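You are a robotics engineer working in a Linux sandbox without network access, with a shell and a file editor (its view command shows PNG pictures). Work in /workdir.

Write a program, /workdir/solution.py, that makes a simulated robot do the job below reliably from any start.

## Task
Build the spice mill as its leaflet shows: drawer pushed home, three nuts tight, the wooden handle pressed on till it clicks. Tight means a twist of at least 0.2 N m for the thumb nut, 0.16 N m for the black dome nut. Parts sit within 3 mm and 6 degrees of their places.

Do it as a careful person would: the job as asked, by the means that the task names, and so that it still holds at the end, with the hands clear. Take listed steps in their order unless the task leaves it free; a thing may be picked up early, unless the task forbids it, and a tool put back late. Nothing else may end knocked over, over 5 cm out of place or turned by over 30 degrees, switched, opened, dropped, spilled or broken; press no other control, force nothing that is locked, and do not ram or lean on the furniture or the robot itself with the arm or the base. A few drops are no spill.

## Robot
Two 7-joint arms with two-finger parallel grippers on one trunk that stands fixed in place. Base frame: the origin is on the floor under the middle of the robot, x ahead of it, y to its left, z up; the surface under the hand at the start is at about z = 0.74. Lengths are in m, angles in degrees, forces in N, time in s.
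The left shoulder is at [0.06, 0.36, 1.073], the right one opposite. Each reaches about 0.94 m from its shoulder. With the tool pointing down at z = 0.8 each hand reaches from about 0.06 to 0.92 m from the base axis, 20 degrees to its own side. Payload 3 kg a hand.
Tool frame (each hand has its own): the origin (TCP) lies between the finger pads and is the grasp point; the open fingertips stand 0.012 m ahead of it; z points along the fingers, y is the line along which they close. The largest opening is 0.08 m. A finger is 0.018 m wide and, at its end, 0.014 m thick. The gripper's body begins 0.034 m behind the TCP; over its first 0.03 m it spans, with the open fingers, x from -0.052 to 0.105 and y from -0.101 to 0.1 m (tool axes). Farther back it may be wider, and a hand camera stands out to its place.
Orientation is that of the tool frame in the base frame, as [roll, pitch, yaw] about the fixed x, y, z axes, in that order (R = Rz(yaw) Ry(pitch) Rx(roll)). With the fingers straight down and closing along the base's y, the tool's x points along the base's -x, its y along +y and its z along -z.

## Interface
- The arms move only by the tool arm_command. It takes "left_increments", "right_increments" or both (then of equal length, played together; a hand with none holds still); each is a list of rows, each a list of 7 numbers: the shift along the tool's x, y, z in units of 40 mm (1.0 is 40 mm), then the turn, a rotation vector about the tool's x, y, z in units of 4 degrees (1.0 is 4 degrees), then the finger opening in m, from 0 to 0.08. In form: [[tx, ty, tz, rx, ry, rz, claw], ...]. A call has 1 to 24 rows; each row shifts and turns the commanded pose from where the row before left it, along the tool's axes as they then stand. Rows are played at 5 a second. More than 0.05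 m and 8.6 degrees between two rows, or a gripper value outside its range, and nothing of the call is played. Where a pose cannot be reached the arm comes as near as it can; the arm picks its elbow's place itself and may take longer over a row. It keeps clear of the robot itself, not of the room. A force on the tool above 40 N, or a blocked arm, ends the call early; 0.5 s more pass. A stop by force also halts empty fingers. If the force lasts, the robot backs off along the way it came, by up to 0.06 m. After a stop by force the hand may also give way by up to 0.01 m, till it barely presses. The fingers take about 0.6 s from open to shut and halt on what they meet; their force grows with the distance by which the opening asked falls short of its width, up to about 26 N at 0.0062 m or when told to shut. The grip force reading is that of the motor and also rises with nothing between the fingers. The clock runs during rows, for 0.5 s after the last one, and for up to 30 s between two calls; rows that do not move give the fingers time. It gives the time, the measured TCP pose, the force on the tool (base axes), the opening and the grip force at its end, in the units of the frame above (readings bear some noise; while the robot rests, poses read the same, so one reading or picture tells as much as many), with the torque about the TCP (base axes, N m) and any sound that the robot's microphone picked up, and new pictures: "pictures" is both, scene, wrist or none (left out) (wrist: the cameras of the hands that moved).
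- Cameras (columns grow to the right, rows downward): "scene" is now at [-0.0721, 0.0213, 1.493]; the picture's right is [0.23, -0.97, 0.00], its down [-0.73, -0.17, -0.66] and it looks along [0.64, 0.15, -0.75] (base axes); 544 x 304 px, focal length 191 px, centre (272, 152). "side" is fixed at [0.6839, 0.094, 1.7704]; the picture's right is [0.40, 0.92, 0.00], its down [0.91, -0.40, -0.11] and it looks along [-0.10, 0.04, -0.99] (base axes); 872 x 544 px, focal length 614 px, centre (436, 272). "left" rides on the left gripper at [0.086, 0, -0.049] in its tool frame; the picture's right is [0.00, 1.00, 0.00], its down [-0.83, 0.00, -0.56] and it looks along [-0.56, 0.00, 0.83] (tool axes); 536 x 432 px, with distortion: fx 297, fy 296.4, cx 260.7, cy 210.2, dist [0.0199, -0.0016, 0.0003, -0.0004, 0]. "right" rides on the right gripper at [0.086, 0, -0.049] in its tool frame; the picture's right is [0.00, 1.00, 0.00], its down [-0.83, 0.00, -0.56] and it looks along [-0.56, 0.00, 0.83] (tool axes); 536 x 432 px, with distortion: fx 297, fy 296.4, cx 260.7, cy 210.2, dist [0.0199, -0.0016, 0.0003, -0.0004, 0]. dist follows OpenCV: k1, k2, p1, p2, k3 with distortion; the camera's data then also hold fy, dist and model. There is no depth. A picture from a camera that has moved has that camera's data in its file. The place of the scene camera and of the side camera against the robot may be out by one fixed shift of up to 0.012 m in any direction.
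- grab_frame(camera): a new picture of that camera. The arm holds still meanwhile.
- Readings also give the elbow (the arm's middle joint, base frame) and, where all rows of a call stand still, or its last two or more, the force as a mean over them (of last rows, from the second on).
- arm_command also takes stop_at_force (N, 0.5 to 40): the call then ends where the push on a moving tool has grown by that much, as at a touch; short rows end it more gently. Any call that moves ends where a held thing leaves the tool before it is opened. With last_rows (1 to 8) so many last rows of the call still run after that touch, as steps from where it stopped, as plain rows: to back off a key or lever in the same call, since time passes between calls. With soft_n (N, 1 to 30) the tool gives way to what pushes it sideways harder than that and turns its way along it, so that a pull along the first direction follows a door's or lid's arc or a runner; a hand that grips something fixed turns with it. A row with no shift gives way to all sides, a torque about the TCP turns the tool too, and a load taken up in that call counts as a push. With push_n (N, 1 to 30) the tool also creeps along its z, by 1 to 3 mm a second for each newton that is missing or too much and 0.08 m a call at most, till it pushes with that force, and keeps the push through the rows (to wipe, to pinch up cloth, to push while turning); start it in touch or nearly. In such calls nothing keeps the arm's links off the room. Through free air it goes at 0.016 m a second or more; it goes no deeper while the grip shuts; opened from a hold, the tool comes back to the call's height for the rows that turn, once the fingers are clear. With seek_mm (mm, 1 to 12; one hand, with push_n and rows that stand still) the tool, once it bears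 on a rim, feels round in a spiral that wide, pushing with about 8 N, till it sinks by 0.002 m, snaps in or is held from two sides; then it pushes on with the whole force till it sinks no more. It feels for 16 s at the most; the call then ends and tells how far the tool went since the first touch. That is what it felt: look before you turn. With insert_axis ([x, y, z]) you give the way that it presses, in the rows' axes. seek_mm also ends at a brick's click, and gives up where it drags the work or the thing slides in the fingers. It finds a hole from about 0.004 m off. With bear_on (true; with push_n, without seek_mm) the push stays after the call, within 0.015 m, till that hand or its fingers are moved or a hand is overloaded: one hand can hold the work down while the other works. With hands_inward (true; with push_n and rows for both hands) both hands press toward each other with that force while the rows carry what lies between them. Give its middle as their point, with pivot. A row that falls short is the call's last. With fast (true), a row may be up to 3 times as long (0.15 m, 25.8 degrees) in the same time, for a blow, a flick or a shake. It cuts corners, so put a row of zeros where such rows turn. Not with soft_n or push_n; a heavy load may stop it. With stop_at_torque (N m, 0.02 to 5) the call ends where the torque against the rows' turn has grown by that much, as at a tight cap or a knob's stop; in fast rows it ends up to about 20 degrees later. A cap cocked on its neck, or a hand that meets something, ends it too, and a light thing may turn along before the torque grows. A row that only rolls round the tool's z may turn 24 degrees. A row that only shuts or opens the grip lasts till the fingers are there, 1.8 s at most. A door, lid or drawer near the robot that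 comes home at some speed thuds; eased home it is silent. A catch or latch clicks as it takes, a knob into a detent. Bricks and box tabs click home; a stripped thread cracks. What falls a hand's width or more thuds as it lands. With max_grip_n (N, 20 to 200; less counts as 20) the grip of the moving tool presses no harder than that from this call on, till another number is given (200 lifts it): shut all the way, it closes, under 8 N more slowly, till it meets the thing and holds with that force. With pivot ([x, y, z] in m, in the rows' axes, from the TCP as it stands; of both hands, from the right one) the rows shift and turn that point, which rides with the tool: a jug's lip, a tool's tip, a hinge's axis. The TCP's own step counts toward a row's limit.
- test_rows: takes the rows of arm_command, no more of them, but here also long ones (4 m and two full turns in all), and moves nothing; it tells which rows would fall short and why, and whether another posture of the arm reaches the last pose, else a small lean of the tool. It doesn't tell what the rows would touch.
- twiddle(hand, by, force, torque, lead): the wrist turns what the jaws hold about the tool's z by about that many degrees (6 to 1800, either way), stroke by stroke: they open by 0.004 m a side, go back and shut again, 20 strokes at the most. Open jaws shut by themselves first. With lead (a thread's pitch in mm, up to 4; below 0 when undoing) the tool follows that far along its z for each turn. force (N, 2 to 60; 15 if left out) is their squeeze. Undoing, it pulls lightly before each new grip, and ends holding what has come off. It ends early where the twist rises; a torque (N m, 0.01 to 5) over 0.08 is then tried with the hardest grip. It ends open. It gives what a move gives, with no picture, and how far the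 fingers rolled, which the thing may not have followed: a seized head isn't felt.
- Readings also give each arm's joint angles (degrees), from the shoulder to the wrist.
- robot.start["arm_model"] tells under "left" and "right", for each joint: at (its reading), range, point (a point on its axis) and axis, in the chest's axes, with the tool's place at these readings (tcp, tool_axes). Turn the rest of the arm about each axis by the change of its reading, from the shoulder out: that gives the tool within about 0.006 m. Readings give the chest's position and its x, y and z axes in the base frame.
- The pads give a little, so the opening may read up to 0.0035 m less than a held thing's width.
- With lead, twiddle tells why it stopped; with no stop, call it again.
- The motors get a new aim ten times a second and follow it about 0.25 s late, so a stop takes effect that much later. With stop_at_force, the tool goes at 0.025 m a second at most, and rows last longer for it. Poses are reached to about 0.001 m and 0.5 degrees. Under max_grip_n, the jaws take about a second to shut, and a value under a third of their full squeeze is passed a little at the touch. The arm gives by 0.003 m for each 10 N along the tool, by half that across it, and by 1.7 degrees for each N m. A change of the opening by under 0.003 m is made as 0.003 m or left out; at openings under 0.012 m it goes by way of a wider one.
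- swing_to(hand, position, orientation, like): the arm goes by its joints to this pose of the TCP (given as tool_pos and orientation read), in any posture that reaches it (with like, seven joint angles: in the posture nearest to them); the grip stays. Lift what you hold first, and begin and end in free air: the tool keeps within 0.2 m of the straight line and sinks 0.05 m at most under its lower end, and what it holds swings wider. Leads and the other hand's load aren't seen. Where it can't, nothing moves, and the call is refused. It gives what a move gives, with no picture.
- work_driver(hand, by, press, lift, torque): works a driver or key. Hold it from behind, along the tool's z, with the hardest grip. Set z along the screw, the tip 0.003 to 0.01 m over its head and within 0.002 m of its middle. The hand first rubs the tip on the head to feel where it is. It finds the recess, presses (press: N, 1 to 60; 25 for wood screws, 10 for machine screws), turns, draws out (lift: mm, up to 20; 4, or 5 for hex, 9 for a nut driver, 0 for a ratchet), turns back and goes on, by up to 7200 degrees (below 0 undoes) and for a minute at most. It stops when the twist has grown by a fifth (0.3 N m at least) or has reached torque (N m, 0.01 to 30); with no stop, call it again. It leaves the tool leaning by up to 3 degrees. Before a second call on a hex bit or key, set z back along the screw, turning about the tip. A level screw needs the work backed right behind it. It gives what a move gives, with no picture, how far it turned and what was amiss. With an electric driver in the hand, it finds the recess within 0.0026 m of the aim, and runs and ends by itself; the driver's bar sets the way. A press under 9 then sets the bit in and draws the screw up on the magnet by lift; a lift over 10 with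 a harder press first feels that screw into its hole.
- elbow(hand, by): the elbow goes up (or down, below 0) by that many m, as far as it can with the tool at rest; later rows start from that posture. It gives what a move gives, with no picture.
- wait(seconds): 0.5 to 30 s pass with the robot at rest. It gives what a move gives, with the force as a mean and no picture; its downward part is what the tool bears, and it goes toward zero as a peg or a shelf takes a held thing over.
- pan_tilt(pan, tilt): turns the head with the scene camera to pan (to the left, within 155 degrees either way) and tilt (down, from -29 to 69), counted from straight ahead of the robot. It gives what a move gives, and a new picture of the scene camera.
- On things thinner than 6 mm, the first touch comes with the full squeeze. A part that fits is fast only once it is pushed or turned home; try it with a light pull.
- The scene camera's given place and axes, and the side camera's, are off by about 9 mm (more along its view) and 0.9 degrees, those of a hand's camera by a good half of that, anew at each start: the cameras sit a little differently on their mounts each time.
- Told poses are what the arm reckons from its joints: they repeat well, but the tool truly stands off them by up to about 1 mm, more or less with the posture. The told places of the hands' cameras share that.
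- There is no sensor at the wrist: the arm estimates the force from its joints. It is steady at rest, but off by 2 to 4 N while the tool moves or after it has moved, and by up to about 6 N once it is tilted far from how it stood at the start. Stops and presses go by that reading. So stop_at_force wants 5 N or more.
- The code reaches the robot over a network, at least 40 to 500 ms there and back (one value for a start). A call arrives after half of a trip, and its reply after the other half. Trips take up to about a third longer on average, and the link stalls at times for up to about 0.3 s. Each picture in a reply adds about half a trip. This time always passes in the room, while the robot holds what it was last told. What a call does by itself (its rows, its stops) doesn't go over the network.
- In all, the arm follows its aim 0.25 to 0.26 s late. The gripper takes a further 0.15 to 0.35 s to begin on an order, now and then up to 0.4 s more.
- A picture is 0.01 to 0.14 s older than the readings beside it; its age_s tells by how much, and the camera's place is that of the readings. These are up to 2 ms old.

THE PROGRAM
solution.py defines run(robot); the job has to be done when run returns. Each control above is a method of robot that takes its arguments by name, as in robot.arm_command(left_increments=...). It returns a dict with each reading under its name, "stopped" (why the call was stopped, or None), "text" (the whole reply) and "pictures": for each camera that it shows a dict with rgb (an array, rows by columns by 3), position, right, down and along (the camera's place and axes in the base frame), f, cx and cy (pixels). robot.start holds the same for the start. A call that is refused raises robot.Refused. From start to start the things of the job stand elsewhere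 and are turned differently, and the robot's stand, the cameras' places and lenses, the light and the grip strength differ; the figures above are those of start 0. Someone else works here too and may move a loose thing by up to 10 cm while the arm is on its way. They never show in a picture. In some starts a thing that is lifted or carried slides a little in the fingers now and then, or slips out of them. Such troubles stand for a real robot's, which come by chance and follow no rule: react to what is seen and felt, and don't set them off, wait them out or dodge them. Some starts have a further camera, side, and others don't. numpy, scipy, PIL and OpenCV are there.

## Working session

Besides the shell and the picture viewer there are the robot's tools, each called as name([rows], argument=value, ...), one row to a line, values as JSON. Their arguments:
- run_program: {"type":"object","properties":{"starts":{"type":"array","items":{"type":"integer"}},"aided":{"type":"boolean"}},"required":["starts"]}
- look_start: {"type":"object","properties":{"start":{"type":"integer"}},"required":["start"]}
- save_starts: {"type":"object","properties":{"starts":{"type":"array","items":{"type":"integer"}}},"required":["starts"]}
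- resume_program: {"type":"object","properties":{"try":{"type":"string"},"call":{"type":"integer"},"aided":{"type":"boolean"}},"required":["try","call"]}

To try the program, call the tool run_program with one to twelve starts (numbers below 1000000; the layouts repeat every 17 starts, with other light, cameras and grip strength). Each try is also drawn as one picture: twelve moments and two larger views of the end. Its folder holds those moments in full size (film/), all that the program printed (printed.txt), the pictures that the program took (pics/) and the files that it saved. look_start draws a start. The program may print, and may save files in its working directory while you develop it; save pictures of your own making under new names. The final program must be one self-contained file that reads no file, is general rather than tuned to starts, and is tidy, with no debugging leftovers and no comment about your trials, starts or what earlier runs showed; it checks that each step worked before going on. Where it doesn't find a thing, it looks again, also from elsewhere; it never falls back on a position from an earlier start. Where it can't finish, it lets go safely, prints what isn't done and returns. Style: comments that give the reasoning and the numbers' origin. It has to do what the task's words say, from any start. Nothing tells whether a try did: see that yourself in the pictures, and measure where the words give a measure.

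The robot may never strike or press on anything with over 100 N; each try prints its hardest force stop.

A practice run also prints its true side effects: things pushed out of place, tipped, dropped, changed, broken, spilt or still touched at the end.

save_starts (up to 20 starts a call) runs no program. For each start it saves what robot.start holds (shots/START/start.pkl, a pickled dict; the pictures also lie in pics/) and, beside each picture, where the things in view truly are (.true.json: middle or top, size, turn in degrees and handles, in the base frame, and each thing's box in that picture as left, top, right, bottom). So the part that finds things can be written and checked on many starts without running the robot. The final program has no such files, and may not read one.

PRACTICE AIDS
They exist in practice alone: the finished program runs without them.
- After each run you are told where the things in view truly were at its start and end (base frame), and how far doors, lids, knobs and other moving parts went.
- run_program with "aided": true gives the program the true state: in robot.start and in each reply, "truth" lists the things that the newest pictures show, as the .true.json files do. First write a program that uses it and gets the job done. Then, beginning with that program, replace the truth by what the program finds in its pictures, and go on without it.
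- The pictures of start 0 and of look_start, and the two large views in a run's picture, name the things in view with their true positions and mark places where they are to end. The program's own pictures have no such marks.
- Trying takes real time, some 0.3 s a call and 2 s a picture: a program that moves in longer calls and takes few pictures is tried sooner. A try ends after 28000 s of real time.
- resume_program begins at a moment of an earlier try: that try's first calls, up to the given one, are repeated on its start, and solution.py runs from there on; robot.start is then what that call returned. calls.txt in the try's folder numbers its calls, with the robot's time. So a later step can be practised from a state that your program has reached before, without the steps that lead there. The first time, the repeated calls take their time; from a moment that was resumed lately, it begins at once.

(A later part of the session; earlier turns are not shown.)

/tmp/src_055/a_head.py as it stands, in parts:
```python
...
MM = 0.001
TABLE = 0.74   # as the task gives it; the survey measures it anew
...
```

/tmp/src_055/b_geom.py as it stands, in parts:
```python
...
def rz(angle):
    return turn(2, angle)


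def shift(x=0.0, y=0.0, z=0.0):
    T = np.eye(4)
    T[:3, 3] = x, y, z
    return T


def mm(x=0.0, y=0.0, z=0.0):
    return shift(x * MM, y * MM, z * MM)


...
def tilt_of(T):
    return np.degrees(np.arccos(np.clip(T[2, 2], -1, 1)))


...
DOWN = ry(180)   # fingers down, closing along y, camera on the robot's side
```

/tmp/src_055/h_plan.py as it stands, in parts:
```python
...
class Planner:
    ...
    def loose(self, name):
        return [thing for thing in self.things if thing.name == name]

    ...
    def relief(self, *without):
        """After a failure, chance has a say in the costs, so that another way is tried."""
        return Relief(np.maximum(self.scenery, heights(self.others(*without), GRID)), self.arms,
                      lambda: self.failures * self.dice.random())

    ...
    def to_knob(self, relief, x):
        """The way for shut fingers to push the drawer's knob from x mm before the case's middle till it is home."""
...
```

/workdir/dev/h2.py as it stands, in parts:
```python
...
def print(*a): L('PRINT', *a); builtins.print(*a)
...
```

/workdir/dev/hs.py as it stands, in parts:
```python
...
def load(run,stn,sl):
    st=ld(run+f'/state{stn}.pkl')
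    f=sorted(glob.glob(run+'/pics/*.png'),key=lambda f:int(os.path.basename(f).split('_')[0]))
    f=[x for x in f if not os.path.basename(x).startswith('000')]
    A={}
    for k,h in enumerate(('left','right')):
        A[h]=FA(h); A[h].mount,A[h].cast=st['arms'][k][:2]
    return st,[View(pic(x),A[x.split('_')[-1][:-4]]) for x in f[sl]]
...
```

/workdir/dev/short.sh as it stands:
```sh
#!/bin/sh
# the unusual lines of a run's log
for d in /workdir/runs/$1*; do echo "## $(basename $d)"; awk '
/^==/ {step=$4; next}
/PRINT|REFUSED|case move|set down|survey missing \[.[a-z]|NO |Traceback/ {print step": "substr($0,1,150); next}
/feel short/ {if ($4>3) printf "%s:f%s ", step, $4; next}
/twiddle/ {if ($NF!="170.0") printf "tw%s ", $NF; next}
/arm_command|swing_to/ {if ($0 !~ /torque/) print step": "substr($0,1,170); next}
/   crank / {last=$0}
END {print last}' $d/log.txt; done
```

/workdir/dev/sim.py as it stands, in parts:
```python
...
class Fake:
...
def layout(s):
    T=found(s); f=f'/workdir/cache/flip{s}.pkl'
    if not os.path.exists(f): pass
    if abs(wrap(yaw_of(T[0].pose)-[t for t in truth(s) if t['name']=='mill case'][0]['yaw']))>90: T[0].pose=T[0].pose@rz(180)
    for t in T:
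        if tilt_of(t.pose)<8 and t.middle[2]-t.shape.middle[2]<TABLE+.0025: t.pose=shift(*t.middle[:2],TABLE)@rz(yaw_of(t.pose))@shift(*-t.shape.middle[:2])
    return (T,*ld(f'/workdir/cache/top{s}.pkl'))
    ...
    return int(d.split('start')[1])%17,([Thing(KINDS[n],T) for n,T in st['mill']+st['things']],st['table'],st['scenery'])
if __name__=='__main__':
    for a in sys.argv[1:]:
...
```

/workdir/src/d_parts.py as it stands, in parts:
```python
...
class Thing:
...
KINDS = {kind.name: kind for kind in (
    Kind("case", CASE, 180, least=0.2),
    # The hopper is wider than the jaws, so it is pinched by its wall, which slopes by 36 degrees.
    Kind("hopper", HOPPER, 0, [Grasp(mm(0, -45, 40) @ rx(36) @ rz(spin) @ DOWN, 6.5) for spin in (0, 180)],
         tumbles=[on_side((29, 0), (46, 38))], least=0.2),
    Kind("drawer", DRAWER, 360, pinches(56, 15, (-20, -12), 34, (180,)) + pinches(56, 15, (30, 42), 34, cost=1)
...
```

run_program(starts=[122,125,126,128,129,130], aided=true)

```text
start 122: the program ran to its end; ended at 1325 s after 592 calls; force stops 0; side effects: none; picture: runs/058_start122/film.png
truly, at the start (base frame, m): mill case middle [0.545, 0.149, 0.802], turned -87.0 degrees; mill drawer middle [0.483, -0.016, 0.758], turned 4.0 degrees; grinding ring middle [0.388, 0.197, 0.751], turned 104.0 degrees; mill spindle middle [0.757, 0.48, 0.792], turned 52.0 degrees; copper hopper middle [0.699, 0.243, 0.76], turned 7.0 degrees; bridge bar middle [0.662, -0.03, 0.758], turned -87.0 degrees; nylon washer middle [0.775, 0.007, 0.756], turned -87.0 degrees; steel collar middle [0.394, 0.372, 0.748], turned 117.0 degrees; red crank middle [0.782, -0.085, 0.755], turned -148.0 degrees; thumb nut middle [0.648, 0.41, 0.747],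 turned -140.0 degrees; thumb nut middle [0.792, 0.489, 0.747], turned 144.0 degrees; black dome nut middle [0.748, 0.37, 0.751], turned 72.0 degrees; wooden crank handle middle [0.593, 0.337, 0.753], turned -51.0 degrees; brass post middle [0.5, -0.219, 0.787], turned -90.0 degrees; brass post middle [0.5, -0.263, 0.787], turned -90.0 degrees; spindle holder middle [0.505, 0.45, 0.749], turned -90.0 degrees
truly, at the end (base frame, m): mill case middle [0.543, 0.149, 0.802], turned -87.0 degrees; mill drawer middle [0.546, 0.118, 0.77], turned -87.0 degrees; grinding ring middle [0.543, 0.149, 0.807], turned 92.0 degrees; mill spindle middle [0.543, 0.149, 0.843], turned -1.0 degrees; copper hopper middle [0.544, 0.149, 0.824], turned 69.0 degrees; bridge bar middle [0.543, 0.149, 0.849], turned -88.0 degrees; nylon washer middle [0.543, 0.149, 0.855], turned 19.0 degrees; steel collar middle [0.543, 0.149, 0.865], turned 116.0 degrees; red crank middle [0.544, 0.111, 0.883], turned -88.0 degrees; thumb nut middle [0.546, 0.086, 0.86], turned 175.0 degrees; thumb nut middle [0.541, 0.212, 0.86], turned 97.0 degrees; black dome nut middle [0.543, 0.15, 0.895], turned 25.0 degrees; wooden crank handle middle [0.545, 0.067, 0.894], turned -101.0 degrees; brass post middle [0.5, -0.351, 0.787], turned -90.0 degrees; brass post middle [0.5, -0.307, 0.787], turned -90.0 degrees; brass post middle [0.5, -0.263, 0.787], turned -90.0 degrees
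The mill is built. 592 calls, t=1325, cpu 162

start 125: the program ran to its end; ended at 599 s after 353 calls; force stops 0; side effects: none; picture: runs/058_start125/film.png
truly, at the start (base frame, m): mill case middle [0.551, 0.094, 0.802], turned 6.0 degrees; mill drawer middle [0.762, 0.077, 0.758], turned -84.0 degrees; grinding ring middle [0.361, 0.152, 0.751], turned -131.0 degrees; mill spindle middle [0.7, 0.439, 0.792], turned -148.0 degrees; copper hopper middle [0.743, 0.254, 0.76], turned 13.0 degrees; bridge bar middle [0.553, -0.17, 0.758], turned -69.0 degrees; nylon washer middle [0.649, -0.101, 0.756], turned -69.0 degrees; steel collar middle [0.38, 0.301, 0.748], turned 57.0 degrees; red crank middle [0.495, -0.018, 0.751], turned 160.0 degrees; thumb nut middle [0.774, 0.429, 0.747], turned 71.0 degrees; thumb nut middle [0.498, 0.466, 0.747], turned 136.0 degrees; black dome nut middle [0.64, 0.394, 0.751], turned 90.0 degrees; wooden crank handle middle [0.637, 0.226, 0.753], turned 49.0 degrees; mill parts rest middle [0.604, -0.15, 0.747], turned -69.0 degrees; spindle holder middle [0.505, 0.35, 0.749], turned -90.0 degrees; brass post middle [0.5, -0.319, 0.787], turned -90.0 degrees
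truly, at the end (base frame, m): mill case middle [0.541, 0.105, 0.802], turned -60.0 degrees; mill drawer middle [0.578, 0.038, 0.77], turned -60.0 degrees; grinding ring middle [0.361, 0.152, 0.751], turned -131.0 degrees; mill spindle middle [0.7, 0.439, 0.792], turned -148.0 degrees; copper hopper middle [0.743, 0.254, 0.76], turned 13.0 degrees; bridge bar middle [0.553, -0.17, 0.758], turned -69.0 degrees; nylon washer middle [0.649, -0.101, 0.756], turned -69.0 degrees; steel collar middle [0.38, 0.301, 0.748], turned 57.0 degrees; red crank middle [0.495, -0.018, 0.751], turned 160.0 degrees; thumb nut middle [0.774, 0.429, 0.747], turned 71.0 degrees; black dome nut middle [0.64, 0.394, 0.751], turned 90.0 degrees; wooden crank handle middle [0.637, 0.226, 0.753], turned 49.0 degrees; brass post middle [0.5, -0.363, 0.787], turned -90.0 degrees; brass post middle [0.5, -0.319, 0.787], turned -90.0 degrees; brass post middle [0.5, -0.407, 0.787], turned -90.0 degrees; brass post middle [0.5, -0.451, 0.787], turned -90.0 degrees
Attempt 1 at the drawer failed: no hand has room to get there.
Attempt 2 at the drawer failed: no hand has room to get there.
Attempt 3 at the drawer failed: no hand has room to get there.
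Attempt 4 at the drawer failed: no hand has room to get there.
Attempt 5 at the drawer failed: no hand has room to get there.
Attempt 6 at the drawer failed: no hand has room to get there.
Not done: drawer, ring, spindle, hopper, bar, nut, nut, washer, collar, crank, dome, handle 353 calls, t=599, cpu 233

start 126: the program ran to its end; ended at 1680 s after 697 calls; force stops 0; side effects: none; picture: runs/058_start126/film.png
truly, at the start (base frame, m): mill case middle [0.733, 0.12, 0.802], turned -13.0 degrees; mill drawer middle [0.56, -0.123, 0.758], turned 128.0 degrees; grinding ring middle [0.596, 0.283, 0.751], turned 143.0 degrees; mill spindle middle [0.514, 0.388, 0.792], turned 130.0 degrees; copper hopper middle [0.757, 0.312, 0.76], turned -165.0 degrees; bridge bar middle [0.75, -0.079, 0.758], turned -94.0 degrees; nylon washer middle [0.867, -0.057, 0.756], turned -94.0 degrees; steel collar middle [0.758, 0.5, 0.748], turned 30.0 degrees; red crank middle [0.539, 0.11, 0.751], turned 145.0 degrees; thumb nut middle [0.701, 0.406, 0.747], turned -3.0 degrees; thumb nut middle [0.677, 0.466, 0.747], turned 36.0 degrees; black dome nut middle [0.846, -0.011, 0.751], turned -90.0 degrees; wooden crank handle middle [0.681, 0.002, 0.753], turned 81.0 degrees; spindle holder middle [0.605, 0.4, 0.749], turned -90.0 degrees; brass post middle [0.6, -0.401, 0.787], turned -90.0 degrees; brass post middle [0.6, -0.357, 0.787], turned -90.0 degrees
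truly, at the end (base frame, m): mill case middle [0.692, 0.136, 0.802], turned -120.0 degrees; mill drawer middle [0.676, 0.106, 0.77], turned -120.0 degrees; grinding ring middle [0.692, 0.135, 0.807], turned 114.0 degrees; mill spindle middle [0.692, 0.136, 0.843], turned 59.0 degrees; copper hopper middle [0.691, 0.134, 0.824], turned 179.0 degrees; bridge bar middle [0.692, 0.136, 0.849], turned -119.0 degrees; nylon washer middle [0.692, 0.136, 0.855], turned -65.0 degrees; steel collar middle [0.692, 0.136, 0.865], turned -3.0 degrees; red crank middle [0.673, 0.103, 0.883], turned -120.0 degrees; thumb nut middle [0.723, 0.191, 0.86], turned -51.0 degrees; thumb nut middle [0.661, 0.081, 0.86], turned -30.0 degrees; black dome nut middle [0.692, 0.136, 0.894], turned -122.0 degrees; wooden crank handle middle [0.651, 0.065, 0.894], turned -70.0 degrees
Attempt 1 at the drawer failed: the fingers closed to 0.0 mm, which is not the drawer's width.
The mill is built. 697 calls, t=1680, cpu 204

start 128: the program ran to its end; ended at 2302 s after 957 calls; force stops 0; side effects: none; picture: runs/058_start128/film.png
truly, at the start (base frame, m): mill case middle [0.617, 0.096, 0.802], turned -115.0 degrees; mill drawer middle [0.493, -0.158, 0.758], turned 73.0 degrees; grinding ring middle [0.398, -0.029, 0.751], turned 75.0 degrees; mill spindle middle [0.785, 0.284, 0.792], turned 130.0 degrees; copper hopper middle [0.618, 0.27, 0.76], turned 79.0 degrees; bridge bar middle [0.676, -0.172, 0.758], turned -62.0 degrees; nylon washer middle [0.763, -0.091, 0.756], turned -62.0 degrees; steel collar middle [0.569, 0.432, 0.748], turned 72.0 degrees; red crank middle [0.769, -0.177, 0.755], turned -153.0 degrees; thumb nut middle [0.72, 0.371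, 0.747], turned -34.0 degrees; thumb nut middle [0.802, 0.376, 0.747], turned -161.0 degrees; black dome nut middle [0.439, 0.192, 0.751], turned 148.0 degrees; wooden crank handle middle [0.772, 0.112, 0.753], turned 47.0 degrees; brass post middle [0.5, -0.319, 0.787], turned -90.0 degrees; brass post middle [0.5, -0.363, 0.787], turned -90.0 degrees; spindle holder middle [0.505, 0.35, 0.749], turned -90.0 degrees
truly, at the end (base frame, m): mill case middle [0.539, 0.105, 0.802], turned -90.0 degrees; mill drawer middle [0.54, 0.074, 0.77], turned -90.0 degrees; grinding ring middle [0.539, 0.105, 0.807], turned 45.0 degrees; mill spindle middle [0.539, 0.104, 0.843], turned -6.0 degrees; copper hopper middle [0.539, 0.104, 0.824], turned 124.0 degrees; bridge bar middle [0.539, 0.104, 0.849], turned -90.0 degrees; nylon washer middle [0.539, 0.104, 0.855], turned -35.0 degrees; steel collar middle [0.539, 0.104, 0.865], turned 24.0 degrees; red crank middle [0.54, 0.066, 0.883], turned -89.0 degrees; thumb nut middle [0.539, 0.042, 0.86], turned -44.0 degrees; thumb nut middle [0.539, 0.168, 0.86], turned 178.0 degrees; black dome nut middle [0.539, 0.104, 0.894], turned 53.0 degrees; wooden crank handle middle [0.754, 0.078, 0.758], turned -173.0 degrees; brass post middle [0.5, -0.363, 0.787], turned -90.0 degrees; brass post middle [0.5, -0.319, 0.787], turned -90.0 degrees; brass post middle [0.5, -0.407, 0.787], turned -90.0 degrees
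Attempt 1 at the nut failed: the nut slipped out of the fingers.
Attempt 1 at the handle failed: the handle slipped out of the fingers.
Attempt 2 at the handle failed: no handle is in sight.
Attempt 3 at the handle failed: no handle is in sight.
Attempt 4 at the handle failed: no handle is in sight.
Attempt 5 at the handle failed: no handle is in sight.
Attempt 6 at the handle failed: no handle is in sight.
Not done: handle 957 calls, t=2302, cpu 547

start 129: the program ran to its end; ended at 1696 s after 760 calls; force stops 0; side effects: none; picture: runs/058_start129/film.png
truly, at the start (base frame, m): mill case middle [0.577, 0.184, 0.802], turned -96.0 degrees; mill drawer middle [0.34, 0.087, 0.758], turned 112.0 degrees; grinding ring middle [0.71, 0.331, 0.751], turned 123.0 degrees; mill spindle middle [0.617, 0.504, 0.792], turned 145.0 degrees; copper hopper middle [0.592, 0.41, 0.76], turned -92.0 degrees; bridge bar middle [0.608, 0.002, 0.758], turned -106.0 degrees; nylon washer middle [0.726, 0.0, 0.756], turned -106.0 degrees; steel collar middle [0.679, 0.462, 0.748], turned -19.0 degrees; red crank middle [0.751, -0.017, 0.762], turned -117.0 degrees; thumb nut middle [0.694, 0.398, 0.747], turned 58.0 degrees; thumb nut middle [0.449, 0.221, 0.747], turned -169.0 degrees; black dome nut middle [0.679, 0.163, 0.751], turned -123.0 degrees; wooden crank handle middle [0.486, 0.336, 0.753], turned -123.0 degrees; spindle holder middle [0.505, 0.45, 0.749], turned -90.0 degrees; mill parts rest middle [0.661, -0.013, 0.747], turned -106.0 degrees; brass post middle [0.5, -0.219, 0.787], turned -90.0 degrees
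truly, at the end (base frame, m): mill case middle [0.57, 0.18, 0.802], turned -105.0 degrees; mill drawer middle [0.562, 0.151, 0.77], turned -105.0 degrees; grinding ring middle [0.57, 0.18, 0.807], turned 63.0 degrees; mill spindle middle [0.57, 0.181, 0.843], turned 119.0 degrees; copper hopper middle [0.571, 0.18, 0.824], turned -122.0 degrees; bridge bar middle [0.57, 0.18, 0.849], turned -105.0 degrees; nylon washer middle [0.57, 0.182, 0.855], turned -31.0 degrees; steel collar middle [0.57, 0.182, 0.865], turned -48.0 degrees; red crank middle [0.589, 0.147, 0.881], turned -61.0 degrees; thumb nut middle [0.586, 0.241, 0.86], turned 24.0 degrees; thumb nut middle [0.553, 0.119, 0.86], turned 174.0 degrees; black dome nut middle [0.57, 0.181, 0.9], turned -116.0 degrees; wooden crank handle middle [0.486, 0.336, 0.753], turned -123.0 degrees; brass post middle [0.5, -0.351, 0.787], turned -90.0 degrees; brass post middle [0.5, -0.307, 0.787], turned -90.0 degrees; brass post middle [0.5, -0.263, 0.787], turned -90.0 degrees
Attempt 1 at the dome failed: the fingers met the crank's end.
Attempt 2 at the dome failed: the fingers met the crank's end.
Attempt 3 at the dome failed: the fingers met the crank's end.
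Attempt 4 at the dome failed: the fingers met the crank's end.
Attempt 5 at the dome failed: the fingers met the crank's end.
Attempt 6 at the dome failed: the fingers met the crank's end.
Not done: dome, handle 760 calls, t=1696, cpu 305

start 130: the program ran to its end; ended at 1357 s after 559 calls; force stops 0; side effects: none; picture: runs/058_start130/film.png
truly, at the start (base frame, m): mill case middle [0.554, 0.232, 0.802], turned 20.0 degrees; mill drawer middle [0.518, 0.022, 0.758], turned -179.0 degrees; grinding ring middle [0.34, 0.211, 0.751], turned 80.0 degrees; mill spindle middle [0.534, 0.584, 0.792], turned 10.0 degrees; copper hopper middle [0.687, 0.41, 0.76], turned -73.0 degrees; bridge bar middle [0.648, -0.024, 0.758], turned -90.0 degrees; nylon washer middle [0.763, 0.006, 0.756], turned -90.0 degrees; steel collar middle [0.458, 0.377, 0.748], turned 43.0 degrees; red crank middle [0.717, 0.281, 0.751], turned -68.0 degrees; thumb nut middle [0.547, 0.524, 0.747], turned -165.0 degrees; thumb nut middle [0.834, 0.456, 0.747], turned 14.0 degrees; black dome nut middle [0.691, 0.553, 0.751], turned -170.0 degrees; wooden crank handle middle [0.601, 0.1, 0.753], turned -78.0 degrees; spindle holder middle [0.505, 0.45, 0.749], turned -90.0 degrees; brass post middle [0.5, -0.219, 0.787], turned -90.0 degrees; brass post middle [0.5, -0.263, 0.787], turned -90.0 degrees
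truly, at the end (base frame, m): mill case middle [0.539, 0.255, 0.802], turned -46.0 degrees; mill drawer middle [0.561, 0.233, 0.77], turned -46.0 degrees; grinding ring middle [0.54, 0.254, 0.807], turned 94.0 degrees; mill spindle middle [0.539, 0.255, 0.843], turned -45.0 degrees; copper hopper middle [0.54, 0.254, 0.824], turned 2.0 degrees; bridge bar middle [0.539, 0.255, 0.849], turned 134.0 degrees; nylon washer middle [0.539, 0.255, 0.855], turned -76.0 degrees; steel collar middle [0.539, 0.256, 0.865], turned 27.0 degrees; red crank middle [0.566, 0.228, 0.883], turned -45.0 degrees; thumb nut middle [0.495, 0.3, 0.86], turned 145.0 degrees; thumb nut middle [0.583, 0.21, 0.86], turned -102.0 degrees; black dome nut middle [0.539, 0.255, 0.894], turned -171.0 degrees; wooden crank handle middle [0.596, 0.197, 0.894], turned -69.0 degrees; brass post middle [0.5, -0.351, 0.787], turned -90.0 degrees; brass post middle [0.5, -0.307, 0.787], turned -90.0 degrees; brass post middle [0.5, -0.263, 0.787], turned -90.0 degrees
The mill is built. 559 calls, t=1357, cpu 202
```

```bash
cd /workdir; head -30 runs/058_start125/log.txt | cut -c1-170; dev/short.sh 058_start129; dev/short.sh 058_start128; dev/short.sh 058_start126
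```

```text
  #51 survey missing [] [0.55  0.094] 6
== #51 t=84 drawer
  case move (array([0.54 , 0.105]), -60, 'left')
   #56 measure casex1 1v edge 0.59 col 0.63 ok err [-0.1, -0.3, 0.0] yaw 0.4 tilt 0/0
   #64 measure casex1 1v edge 0.69 col 0.36 ok err [-0.6, 0.3, 0.0] yaw 0.1 tilt 0/0
  case moved [0.54  0.105] -59.9
  case move None
   #67 measure drawerx1 1v edge 0.55 col 0.76 ok err [-1.5, -0.7, -0.2] yaw -0.2 tilt 0/0
  #71 took drawer left lean 0 width 9.3 cost 0.7
    #91 feel short 1.0
   #94 measure drawerx1 1v edge 0.52 col 0.77 ok err [-1.0, -0.9, -0.2] yaw 0.0 tilt 0/0
  #94 set down
   #98 measure drawerx1 1v edge 0.58 col 0.60 ok err [-1.2, -0.3, -0.2] yaw 0.3 tilt 0/0
  #102 took drawer right lean 20 width 56.0 cost 0.9
   #114 measure casex1 1v edge 0.52 col 0.63 ok err [-2.0, 0.3, 0.0] yaw 0.8 tilt 0/0
   #114 in hand [-0.4, 0.3, -0.4] [-0.2, 0.2, 0.2] ev 0.38 err [-1.6, -0.7, -0.5] yaw 0.9 tilt 0/0
    #117 feel short 2.4
   #120 measure casex2 1v edge 0.58 col 0.53 ok err [-2.4, 1.2, -1.2] yaw -0.2 tilt 0/0
   #120 measure drawerx1 1v edge 0.58 col 0.49 ok err [-1.1, 0.1, -0.6] yaw 0.4 tilt 0/0
   inspect drawer [47.6, -0.7, 0.8]
PRINT Attempt 1 at the drawer failed: no hand has room to get there.
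   #168 measure casex2 5v edge 0.55 col 0.52 ok err [-0.8, -0.6, -1.2] yaw -0.0 tilt 0/0
  #168 survey missing [] [0.54  0.104] -60
== #168 t=308 drawer
PRINT Attempt 2 at the drawer failed: no hand has room to get there.
   #214 measure casex2 5v edge 0.54 col 0.53 ok err [-0.8, -0.4, -1.2] yaw 0.1 tilt 0/0
  #214 survey missing [] [0.54  0.105] -60
== #214 t=364 drawer
PRINT Attempt 3 at the drawer failed: no hand has room to get there.
   #260 measure casex2 5v edge 0.55 col 0.52 ok err [-1.1, -0.4, -1.2] yaw 0.0 tilt 0/0
## 058_start129
drawer:   case move (array([0.57, 0.18]), -105, 'left')
drawer:   case moved [0.571 0.179] -104.6
drawer:   case move None
drawer:f5.4 nut:f7.6 nut:f8.7 nut:f8.7 nut:f7.7 nut:f7.7 tw129.0 tw1.0 nut:f9.1 nut:f3.1 tw128.0 tw1.0 crank:f3.9 crank:   #431 set down
crank:f10.0 dome:f3.3 dome:f9.9 dome: PRINT Attempt 1 at the dome failed: the fingers met the crank's end.
dome:f9.2 dome: PRINT Attempt 2 at the dome failed: the fingers met the crank's end.
dome:f9.1 dome: PRINT Attempt 3 at the dome failed: the fingers met the crank's end.
dome:f9.2 dome: PRINT Attempt 4 at the dome failed: the fingers met the crank's end.
dome:f9.1 dome: PRINT Attempt 5 at the dome failed: the fingers met the crank's end.
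dome:f9.4 dome: PRINT Attempt 6 at the dome failed: the fingers met the crank's end.
dome: PRINT Not done: dome, handle 760 calls, t=1696, cpu 305
   crank 34.5 d-s 124 s-c 1 c-m 36
## 058_start128
drawer:   case move (array([0.54 , 0.105]), -90, 'left')
drawer:   case moved [0.54  0.103] -90.0
drawer:   case move None
drawer:f61.4 drawer:f61.1 drawer:f61.1 drawer:f61.4 drawer:f61.5 drawer:f6.6 ring:f8.3 nut:     #211 swing_to left [-2.4, -1.7, 1.1] stopped (left hand): the held thing left the tool; the commanded pose is now the measured one  
nut: PRINT Attempt 1 at the nut failed: the nut slipped out of the fingers.
nut:f7.0 nut:f8.4 nut:f7.9 nut:f7.4 tw139.0 tw2.0 tw128.0 tw17.0 crank:   #520 set down
crank:f10.1 crank:f8.1 crank:f10.3 handle:     #691 swing_to left [-1.0, -0.1, -1.1] stopped (left hand): the held thing left the tool; the commanded pose is now the measured one  
handle: PRINT Attempt 1 at the handle failed: the handle slipped out of the fingers.
handle:   #738 survey missing ['handle'] [0.539 0.104] -90
handle: PRINT Attempt 2 at the handle failed: no handle is in sight.
handle:   #791 survey missing ['handle'] [0.539 0.104] -90
handle: PRINT Attempt 3 at the handle failed: no handle is in sight.
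handle:   #844 survey missing ['handle'] [0.539 0.104] -90
handle: PRINT Attempt 4 at the handle failed: no handle is in sight.
handle:   #897 survey missing ['handle'] [0.539 0.104] -90
handle: PRINT Attempt 5 at the handle failed: no handle is in sight.
handle:   #950 survey missing ['handle'] [0.539 0.104] -90
handle: PRINT Attempt 6 at the handle failed: no handle is in sight.
handle: PRINT Not done: handle 957 calls, t=2302, cpu 547
   crank 0.8 d-s 59 s-c -7 c-m 1
## 058_start126
drawer:   case move (array([0.69 , 0.135]), -120, 'left')
drawer:   case moved [0.69  0.134] -120.6
drawer:   case move None
drawer: PRINT Attempt 1 at the drawer failed: the fingers closed to 0.0 mm, which is not the drawer's width.
drawer:   case move None
drawer:f59.8 drawer:f6.6 hopper:f3.4 bar:f18.8 bar:f18.0 bar:f17.0 bar:f16.1 bar:f16.2 bar:f16.6 bar:f16.2 bar:f15.6 bar:f17.0 bar:f15.7 tw129.0 tw11.0 tw128.0 tw2.0 washer:f3.2 crank:f25.0 crank:f26.3 crank:f26.1 crank:f26.0 crank:f12.0 crank:f12.3 crank:f12.6 crank:f12.9 crank:f12.7 crank:f12.4 crank:f12.9 crank:f12.6 crank:f12.0 crank:f10.9 crank:f11.7 crank:f4.0 dome:f3.6 handle:f10.7 handle:     #691 arm_command right [-5.3, -3.1, 25.0] None snap 
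handle: PRINT The mill is built. 697 calls, t=1680, cpu 204
   crank 0.4 d-s 179 s-c -1 c-m 0
```

```bash
cd /workdir/dev; cat > k1.py <<'E'
import sys; sys.argv=sys.argv[:1]
exec(open('sim.py').read().replace("__name__=='__main__'","0"))
st=ld('/workdir/runs/058_start125/state0.pkl'); S=6; LAYOUT=layout(S); F=Fake(S); B=Planner(F)
B.things,B.mill=([Thing(KINDS[n],T) for n,T in st[k]] for k in('things','mill')); B.table,B.scenery=st['table'],st['scenery']
d=B.loose('drawer')[0]
for dx,dy,yaw in (0,0,0),(-2,1,0),(2,0,0),(0,2,0),(0,-2,0),(0,0,1),(0,0,-1),(0,0,3),(0,0,-3),(-4,0,0),(4,0,0):
    B.mill[0].pose=shift(.540,.105,TABLE)@mm(dx,dy)@rz(-60+yaw); R=B.relief(d)
    print(dx,dy,yaw,[(w and (w.arm.side,round(w.cost,1),round(tilt_of(w.tool@DOWN)))) for w in (B.to_knob(R,x) for x in (143,142,141,138,144,146))])
E
python k1.py; cd ..; sed -n '/def push_drawer/,/def screw/p' src/j_build.py | head -8; tail -28 runs/058_start129/log.txt | head -0; grep -n "" runs/058_start129/log.txt | sed -n '/== .* dome/,+22p' | head -42 | cut -c1-160
```

```text
0 0 0 [('right', np.float64(1.8), 52), ('right', np.float64(1.8), 52), ('right', np.float64(1.8), 52), ('right', np.float64(1.8), 52), ('right', np.float64(1.8), 52), ('right', np.float64(1.8), 52)]
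-2 1 0 [('right', np.float64(1.8), 52), ('right', np.float64(1.8), 52), ('right', np.float64(1.8), 52), ('right', np.float64(1.8), 52), ('right', np.float64(1.8), 52), ('right', np.float64(1.8), 52)]
2 0 0 [('right', np.float64(1.8), 52), ('right', np.float64(1.8), 52), ('right', np.float64(1.8), 52), ('right', np.float64(1.8), 52), ('right', np.float64(1.8), 52), ('right', np.float64(1.8), 52)]
0 2 0 [('right', np.float64(1.8), 52), ('right', np.float64(1.8), 52), ('right', np.float64(1.8), 52), ('right', np.float64(1.8), 52), ('right', np.float64(1.8), 52), ('right', np.float64(1.8), 52)]
0 -2 0 [('right', np.float64(1.8), 52), ('right', np.float64(1.8), 52), ('right', np.float64(1.8), 52), ('right', np.float64(1.8), 52), ('right', np.float64(1.8), 52), ('right', np.float64(1.8), 52)]
0 0 1 [('right', np.float64(1.8), 52), ('right', np.float64(1.8), 52), ('right', np.float64(1.8), 52), ('right', np.float64(1.8), 52), ('right', np.float64(1.8), 52), ('right', np.float64(1.8), 52)]
0 0 -1 [('right', np.float64(1.8), 52), ('right', np.float64(1.8), 52), ('right', np.float64(1.8), 52), ('right', np.float64(1.8), 52), ('right', np.float64(1.8), 52), ('right', np.float64(1.8), 52)]
0 0 3 [('right', np.float64(1.8), 52), ('right', np.float64(1.8), 52), ('right', np.float64(1.8), 52), ('right', np.float64(1.8), 52), ('right', np.float64(1.8), 52), ('right', np.float64(1.8), 52)]
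0 0 -3 [('right', np.float64(1.8), 52), ('right', np.float64(1.8), 52), ('right', np.float64(1.8), 52), ('right', np.float64(1.8), 52), ('right', np.float64(1.8), 52), ('right', np.float64(1.8), 52)]
-4 0 0 [('right', np.float64(1.8), 52), ('right', np.float64(1.8), 52), ('right', np.float64(1.8), 52), ('right', np.float64(1.8), 52), ('right', np.float64(1.8), 52), ('right', np.float64(1.8), 52)]
4 0 0 [('right', np.float64(1.8), 52), ('right', np.float64(1.8), 52), ('right', np.float64(1.8), 52), ('right', np.float64(1.8), 52), ('right', np.float64(1.8), 52), ('right', np.float64(1.8), 52)]
    def push_drawer(self, step):
        drawer = self.fitted("drawer")
        knob = (inv(self.case) @ drawer.pose @ mm(64.5))[0, 3] / MM
        way = self.to_knob(self.relief(drawer), knob)
        arm = self.go(way)
        start, end = (inv(self.case) @ T for T in (way.hover @ inv(HOVER), way.tool))
        for pushes in range(4):
            # From in front a picture gives the drawer's depth to 3 mm only, so the push goes on till it
160:== #469 t=1179 dome
161:   #472 measure domex1 1v edge 0.76 col 0.72 ok err [-0.5, -0.1, 0.0] tilt 0/0
162:  #476 took dome left lean 12 width 25.2 cost 0.8
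163:   #486 measure casex11 1v edge 0.51 col 0.42 ok err [-0.5, -0.2, -0.8] yaw -0.5 tilt 0/0
164:   #486 in hand [1.1, 0.1, -0.9] [-0.0, -0.4, -0.0] ev 0.57 err [0.7, -0.3, 0.4] tilt 0/0
165:    #488 feel short 3.3
166:   #491 measure casex12 1v edge 0.46 col 0.41 ok err [-0.8, 0.3, -1.2] yaw -0.0 tilt 0/0
167:   #491 measure domex1 1v edge 0.84 col 0.76 ok err [-0.7, 0.5, 0.1] tilt 0/0
168:   inspect dome [-0.2, -0.0, 7.3]
169:   #492 measure casex12 1v edge 0.47 col 0.41 ok err [-0.6, 0.3, -1.3] yaw -0.1 tilt 0/0
170:   #492 measure crankx1 1v edge 0.73 col 0.41 ok err [-1.5, -2.2, -2.7] yaw -1.6 tilt 8/7
171:   crank 34.5 d-s 124 s-c 1 c-m 36
172:    #497 feel short 9.9
173:PRINT Attempt 1 at the dome failed: the fingers met the crank's end.
174:   #546 measure casex12 5v edge 0.54 col 0.56 ok err [0.5, 0.1, -1.3] yaw -0.0 tilt 0/0
175:  #546 survey missing [] [0.57 0.18] -105
176:== #546 t=1306 dome
177:    #550 feel short 9.2
178:PRINT Attempt 2 at the dome failed: the fingers met the crank's end.
179:   #598 measure casex12 5v edge 0.54 col 0.54 ok err [0.4, 0.2, -1.3] yaw -0.2 tilt 0/0
180:  #598 survey missing [] [0.57 0.18] -105
181:== #598 t=1392 dome
182:    #602 feel short 9.1
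186:== #650 t=1487 dome
187:    #654 feel short 9.2
188:PRINT Attempt 4 at the dome failed: the fingers met the crank's end.
189:   #702 measure casex12 5v edge 0.54 col 0.52 ok err [0.3, 0.0, -1.3] yaw 0.0 tilt 0/0
190:  #702 survey missing [] [0.57 0.18] -105
191:== #702 t=1572 dome
192:    #706 feel short 9.1
193:PRINT Attempt 5 at the dome failed: the fingers met the crank's end.
194:   #754 measure casex12 5v edge 0.54 col 0.52 ok err [0.3, 0.4, -1.3] yaw -0.1 tilt 0/0
195:  #754 survey missing [] [0.57 0.18] -105
196:== #754 t=1662 dome
197:    #758 feel short 9.4
198:PRINT Attempt 6 at the dome failed: the fingers met the crank's end.
199:PRINT Not done: dome, handle 760 calls, t=1696, cpu 305
```

```bash
cd /workdir/dev; cat w1.py | head -30 | cut -c1-250; cat tr.py
```

```text
# overlay single-view fits of a run:  python w1.py RUN [call numbers]
exec(open('/workdir/dev/lib.py').read())
def load_run(run):
    run=glob.glob(f'/workdir/runs/{run}*')[0] if not run.startswith('/') else run
    pics=[f for f in sorted(glob.glob(run+'/pics/*.png'),key=lambda f:int(os.path.basename(f).split('_')[0])) if not os.path.basename(f).startswith('000')]
    grabs=[int(l.split()[0]) for l in open(run+'/calls.txt') if 'grab_frame' in l]
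    st=ld(sorted(glob.glob(run+'/state*.pkl'))[0]); out=[]
    for e in ld(run+'/views.pkl'):
        n,side,P,things,T0=e[:5]; x=e[5] if len(e)>5 else {}
        a=FA(side); a.mount,a.cast=st['arms'][side=='right'][:2]; a.opening=x.get('opening',.066)
        v=View(pic(pics[len(pics)-len(grabs)+grabs.index(n)]),a)
        out.append((n,v,[Thing(KINDS[k],T) for k,T in things],[Thing(KINDS[k],T) for k,T in x.get('others',[])],T0))
    return out
def whole(v,things,others,gain=1.3):
    im=np.clip(v.rgb*gain,0,255).astype(np.uint8); im[v.clear==0]//=2
    o=Outline(things,v,others)
    for p in v.project(o.points): cv2.circle(im,tuple(np.round(p*16).astype(int)),10,(0,255,255),-1,shift=4)
    return im
def parts_of(thing,v,others=()):
    o=Outline([thing],v,others); e=o.support(np.eye(4)[None])[0]/(o.weights.sum()+30)
    p,c=skin_toward(thing,v.eye); s=v.shows(p)&~hidden(p,v.eye,[thing,*others]); col=sample(v.colour,v.project(p[s])[None])[0]; out=f'edge {e:.2f}'
    for n in set(c[s]): k=list(COLOURS)[n]; x=col[c[s]==n]; out+=f' | {k} n{len(x)} like {likeness(x,*COLOURS[k]).mean():.2f} med {np.median(x,0).round(2).tolist()}'
    return out
if __name__=='__main__':
    R=load_run(sys.argv[1]); want=[int(a) for a in sys.argv[2:]]; ims=[]
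    for n,v,things,others,T0 in R:
        if n in want or not want:
            print(n,things[0].name,parts_of(things[0],v,others+things[1:])); im=whole(v,things,others); cv2.putText(im,f'{n} {things[0].name}',(5,20),0,.6,(255,255,255),2); ims.append(im)
    while len(ims)%3: ims.append(ims[0]*0)
    cv2.imwrite('/workdir/pics/w1.png',np.vstack([np.hstack(ims[i:i+3]) for i in range(0,len(ims),3)])[...,::-1])
import sys,glob,pickle,numpy as np
d=glob.glob(f'/workdir/runs/{sys.argv[1]}*')[0]; a,b=int(sys.argv[2]),int(sys.argv[3])
for n,k,h,q,p,e,f,like,st in pickle.load(open(d+'/trace.pkl','rb')):
    if a<=n<=b: print(n,k[:5],h[0],np.round(q).astype(int).tolist(),np.round(p,3).tolist(),'elbow',np.round(e,3).tolist(),f,(st or '')[:50])
```

```bash
cd /workdir/dev; sed -n '/== .* crank/,/== .* dome/p' ../runs/058_start129/log.txt | tail -14 | cut -c1-150; python w1.py 058_start129 469 491 492 | cut -c1-100; python tr.py 058_start129 492 499
```

```text
  #441 examined crank err [-1.1, -0.9, 0.0] yaw 0.5 tilt 0/0 heading 153
   #444 measure crankx1 1v edge 0.70 col 0.69 ok err [-0.1, 0.0, 0.0] yaw 0.4 tilt 0/0
  #448 took crank left lean 0 width 23.5 cost 2.6
   #459 measure casex10 1v edge 0.57 col 0.55 ok err [0.4, -0.5, -1.0] yaw 0.2 tilt 0/0
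   #459 in hand [-1.5, -0.1, -0.0] [-0.1, -1.5, 0.1] ev 0.56 err [0.3, -1.1, 0.5] yaw -0.4 tilt 2/0
    #462 feel short 10.0
    #464 feel short 3.0
   #468 measure casex11 1v edge 0.60 col 0.51 ok err [0.4, -0.7, -1.3] yaw 0.3 tilt 0/0
   #468 measure crankx1 1v edge 0.72 col 0.66 ok err [0.5, -1.5, -2.2] yaw -0.3 tilt 2/3
   inspect crank [-0.2, -0.1, -0.6]
   #469 measure casex11 1v edge 0.63 col 0.54 ok err [0.3, -0.7, -1.3] yaw 0.2 tilt 0/0
   #469 measure crankx1 1v edge 0.70 col 0.67 ok err [0.4, -1.4, -2.1] yaw -0.3 tilt 2/3
   crank 32.5 d-s 124 s-c 5 c-m 33
== #469 t=1179 dome
469 case edge 0.63 | walnut n156 like 0.34 med [-1.0099999904632568, 0.05999999865889549, 0.15999999
469 crank edge 0.70 | steel n12 like 0.36 med [-0.3199999928474426, 0.009999999776482582, 0.10999999
491 case edge 0.47 | walnut n177 like 0.26 med [-1.059999942779541, 0.07000000029802322, 0.170000001
491 dome edge 0.84 | black n47 like 0.80 med [-1.3799999952316284, -0.20000000298023224, 0.349999994
492 case edge 0.46 | walnut n176 like 0.26 med [-1.0800000429153442, 0.07999999821186066, 0.18000000
492 crank edge 0.73 | steel n8 like 0.20 med [-0.029999999329447746, -0.019999999552965164, 0.140000
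493 swing l [-1, -61, 1, 154, 1, 86, -1] [0.3, 0.36, 1.15] elbow [-0.177, 0.353, 1.298] [-0.1, -0.8, 0.5] 
494 swing r [9, 47, 13, 92, 76, 77, -137] [0.619, 0.04, 0.901] elbow [0.339, -0.296, 1.231] [-4.1, 1.9, 1.5] 
495 arm_c r [9, 47, 13, 93, 76, 77, -137] [0.619, 0.039, 0.901] elbow [0.339, -0.296, 1.231] [-3.8, 2.2, 1.8] 
496 arm_c r [11, 50, 14, 91, 77, 73, -138] [0.609, 0.067, 0.877] elbow [0.344, -0.284, 1.216] [-4.1, 2.4, 1.9] 
497 arm_c r [12, 51, 15, 91, 78, 71, -139] [0.604, 0.086, 0.873] elbow [0.343, -0.276, 1.212] [-2.5, 1.3, 1.4] stopped in row 12 (right hand): the force on the t
498 arm_c r [9, 49, 14, 92, 75, 76, -138] [0.619, 0.04, 0.881] elbow [0.345, -0.296, 1.219] [-0.7, 4.0, 1.5] 
499 swing r [-1, -61, 1, 155, 1, 86, -1] [0.3, -0.36, 1.15] elbow [-0.177, -0.353, 1.298] [1.5, 1.8, -0.2] 
```

View /workdir/pics/w1.png

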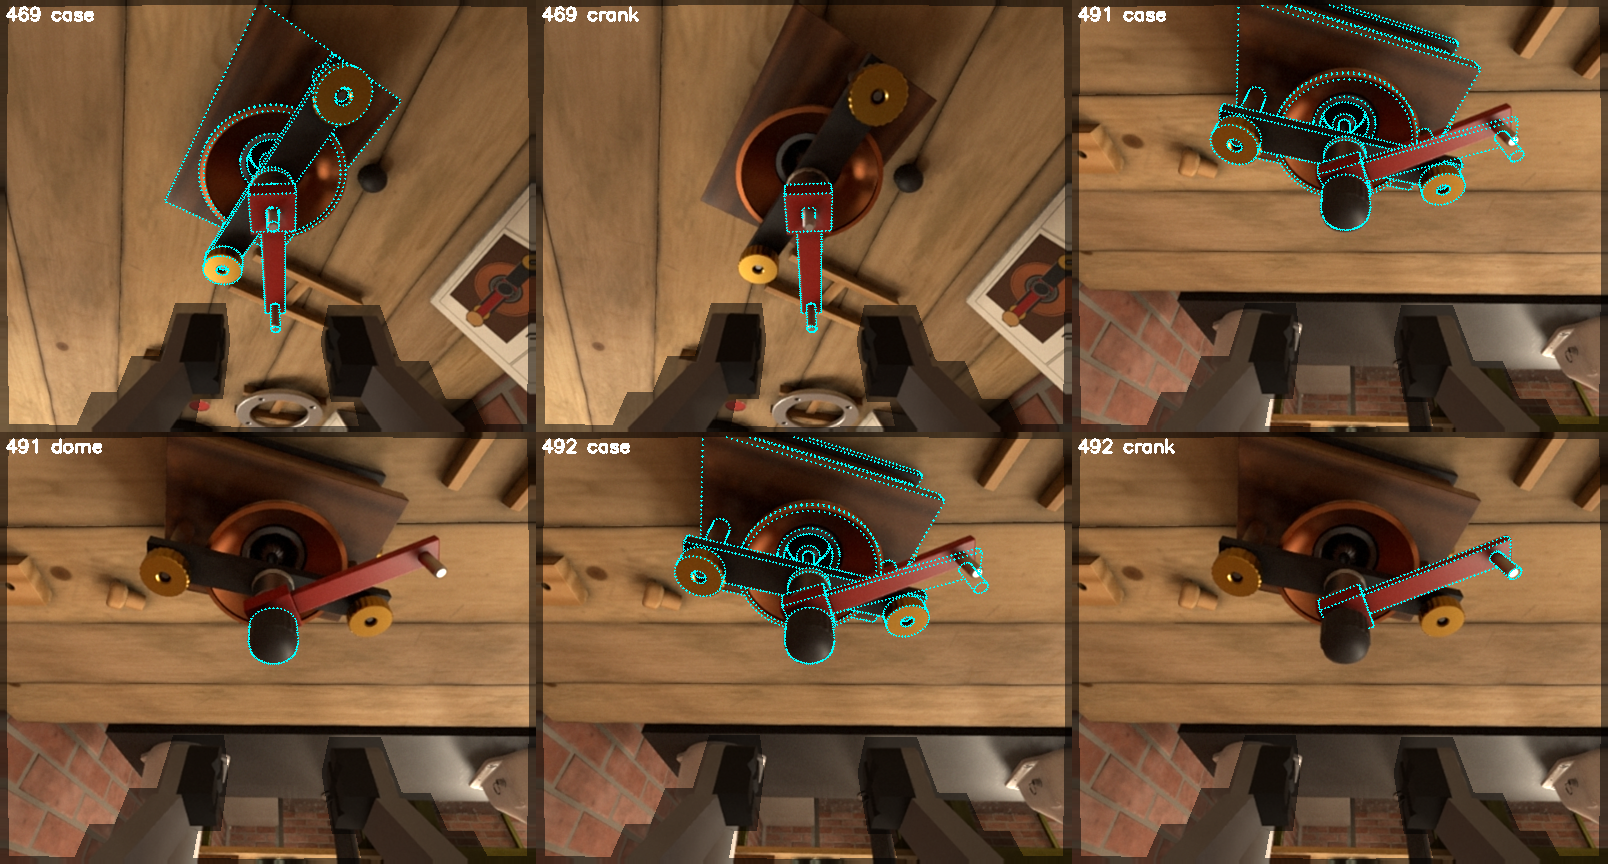

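```bash
cd /workdir/dev; cat >> k1.py <<'E'
print('z')
for z in -1.2,-0.6,0.6:
    B.mill[0].pose=shift(.540,.105,TABLE+z*MM)@rz(-60); R=B.relief(d); print(z,bool(B.to_knob(R,142)))
E
python k1.py | tail -4; python - <<'E'
import pickle,numpy as np
V=pickle.load(open('/workdir/runs/058_start125/views.pkl','rb'))
for e in V[-2:]: print(e[0],[(n,T[:3,3].round(4)) for n,T in e[3]],[(n,T[:3,3].round(3).tolist()) for n,T in e[5]['others']])
E
python tr.py 058_start125 112 124 | cut -c1-150
```

```text
z
-1.2 False
-0.6 True
0.6 True
120 [('case', array([0.5386, 0.1062, 0.7388])), ('drawer', array([0.5774, 0.0385, 0.7518]))] [('hopper', [0.743, 0.253, 0.74]), ('bar', [0.551, -0.17, 0.754]), ('crank', [0.531, -0.031, 0.74]), ('washer', [0.647, -0.101, 0.754]), ('ring', [0.359, 0.152, 0.74]), ('nut', [0.498, 0.466, 0.74]), ('nut', [0.773, 0.428, 0.74]), ('spindle', [0.7, 0.439, 0.74]), ('dome', [0.64, 0.394, 0.74]), ('collar', [0.38, 0.301, 0.74]), ('rest', [0.602, -0.15, 0.74]), ('holder', [0.504, 0.35, 0.74]), ('handle', [0.648, 0.239, 0.749])]
120 [('drawer', array([0.5766, 0.0386, 0.7516]))] [('hopper', [0.743, 0.253, 0.74]), ('bar', [0.551, -0.17, 0.754]), ('crank', [0.531, -0.031, 0.74]), ('washer', [0.647, -0.101, 0.754]), ('ring', [0.359, 0.152, 0.74]), ('nut', [0.498, 0.466, 0.74]), ('nut', [0.773, 0.428, 0.74]), ('spindle', [0.7, 0.439, 0.74]), ('dome', [0.64, 0.394, 0.74]), ('collar', [0.38, 0.301, 0.74]), ('rest', [0.602, -0.15, 0.74]), ('holder', [0.504, 0.35, 0.74]), ('handle', [0.648, 0.239, 0.749]), ('case', [0.539, 0.106, 0.739])]
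112 swing r [22, 26, 2, 100, 23, 58, -110] [0.635, -0.057, 0.958] elbow [0.256, -0.279, 1.322] [-0.7, 1.6, 0.3] 
113 swing r [22, 28, 2, 101, 23, 56, -111] [0.635, -0.057, 0.932] elbow [0.264, -0.276, 1.314] [0.1, 0.1, 1.8] 
115 arm_c r [21, 43, 4, 100, 26, 43, -117] [0.632, -0.052, 0.781] elbow [0.316, -0.255, 1.246] [0.7, -0.4, 0.4] 
116 arm_c r [24, 43, 6, 101, 26, 40, -114] [0.608, -0.012, 0.78] elbow [0.309, -0.24, 1.248] [1.6, -0.6, 1.5] 
117 arm_c r [26, 43, 6, 101, 26, 39, -112] [0.596, 0.008, 0.78] elbow [0.305, -0.233, 1.248] [1.0, 1.1, 0.6] 
118 arm_c r [26, 43, 6, 101, 26, 39, -112] [0.596, 0.008, 0.78] elbow [0.305, -0.233, 1.248] [0.2, 0.2, 0.8] 
119 arm_c r [25, 35, 4, 103, 26, 46, -112] [0.609, -0.014, 0.85] elbow [0.283, -0.25, 1.285] [-0.7, 0.2, -1.1] 
121 swing r [1, -61, -1, 154, -1, 86, 1] [0.3, -0.36, 1.15] elbow [-0.176, -0.366, 1.299] [1.0, -0.4, 0.3] 
122 swing l [-4, -17, 4, 141, 10, 81, 17] [0.405, 0.331, 1.028] elbow [0.047, 0.353, 1.399] [-0.6, -0.5, 0.5] 
123 arm_c l [-4, -17, 4, 141, 10, 81, 17] [0.405, 0.331, 1.028] elbow [0.047, 0.353, 1.399] [-0.4, -0.5, 0.4] 
```

```bash
cd /workdir/runs/058_start128; cat > /tmp/m.py <<'E'
import cv2,glob,numpy as np,os,json
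f=sorted(glob.glob('/workdir/runs/058_start128/pics/*.png'),key=lambda f:int(os.path.basename(f).split('_')[0]))[-24:]
P=np.array([.754,.078,.758]); out=[]
for x in f:
    j=json.load(open(x[:-4]+'.json')); d=P-j['position']; z=d@j['along']; u=j['cx']+j['f']*d@np.array(j['right'])/z; v=j['cy']+j['f']*d@np.array(j['down'])/z
    if z>0 and 30<u<500 and 30<v<400: out.append((np.linalg.norm(d),cv2.resize(cv2.getRectSubPix(cv2.imread(x),(100,100),(float(u),float(v))),(250,250),interpolation=cv2.INTER_CUBIC)))
out.sort(key=lambda o:o[0]); print(len(out))
cv2.imwrite('/tmp/m.png',np.clip(np.hstack([o[1] for o in out[:5]])*1.3,0,255).astype(np.uint8))
E
python /tmp/m.py
```

```text
10
```

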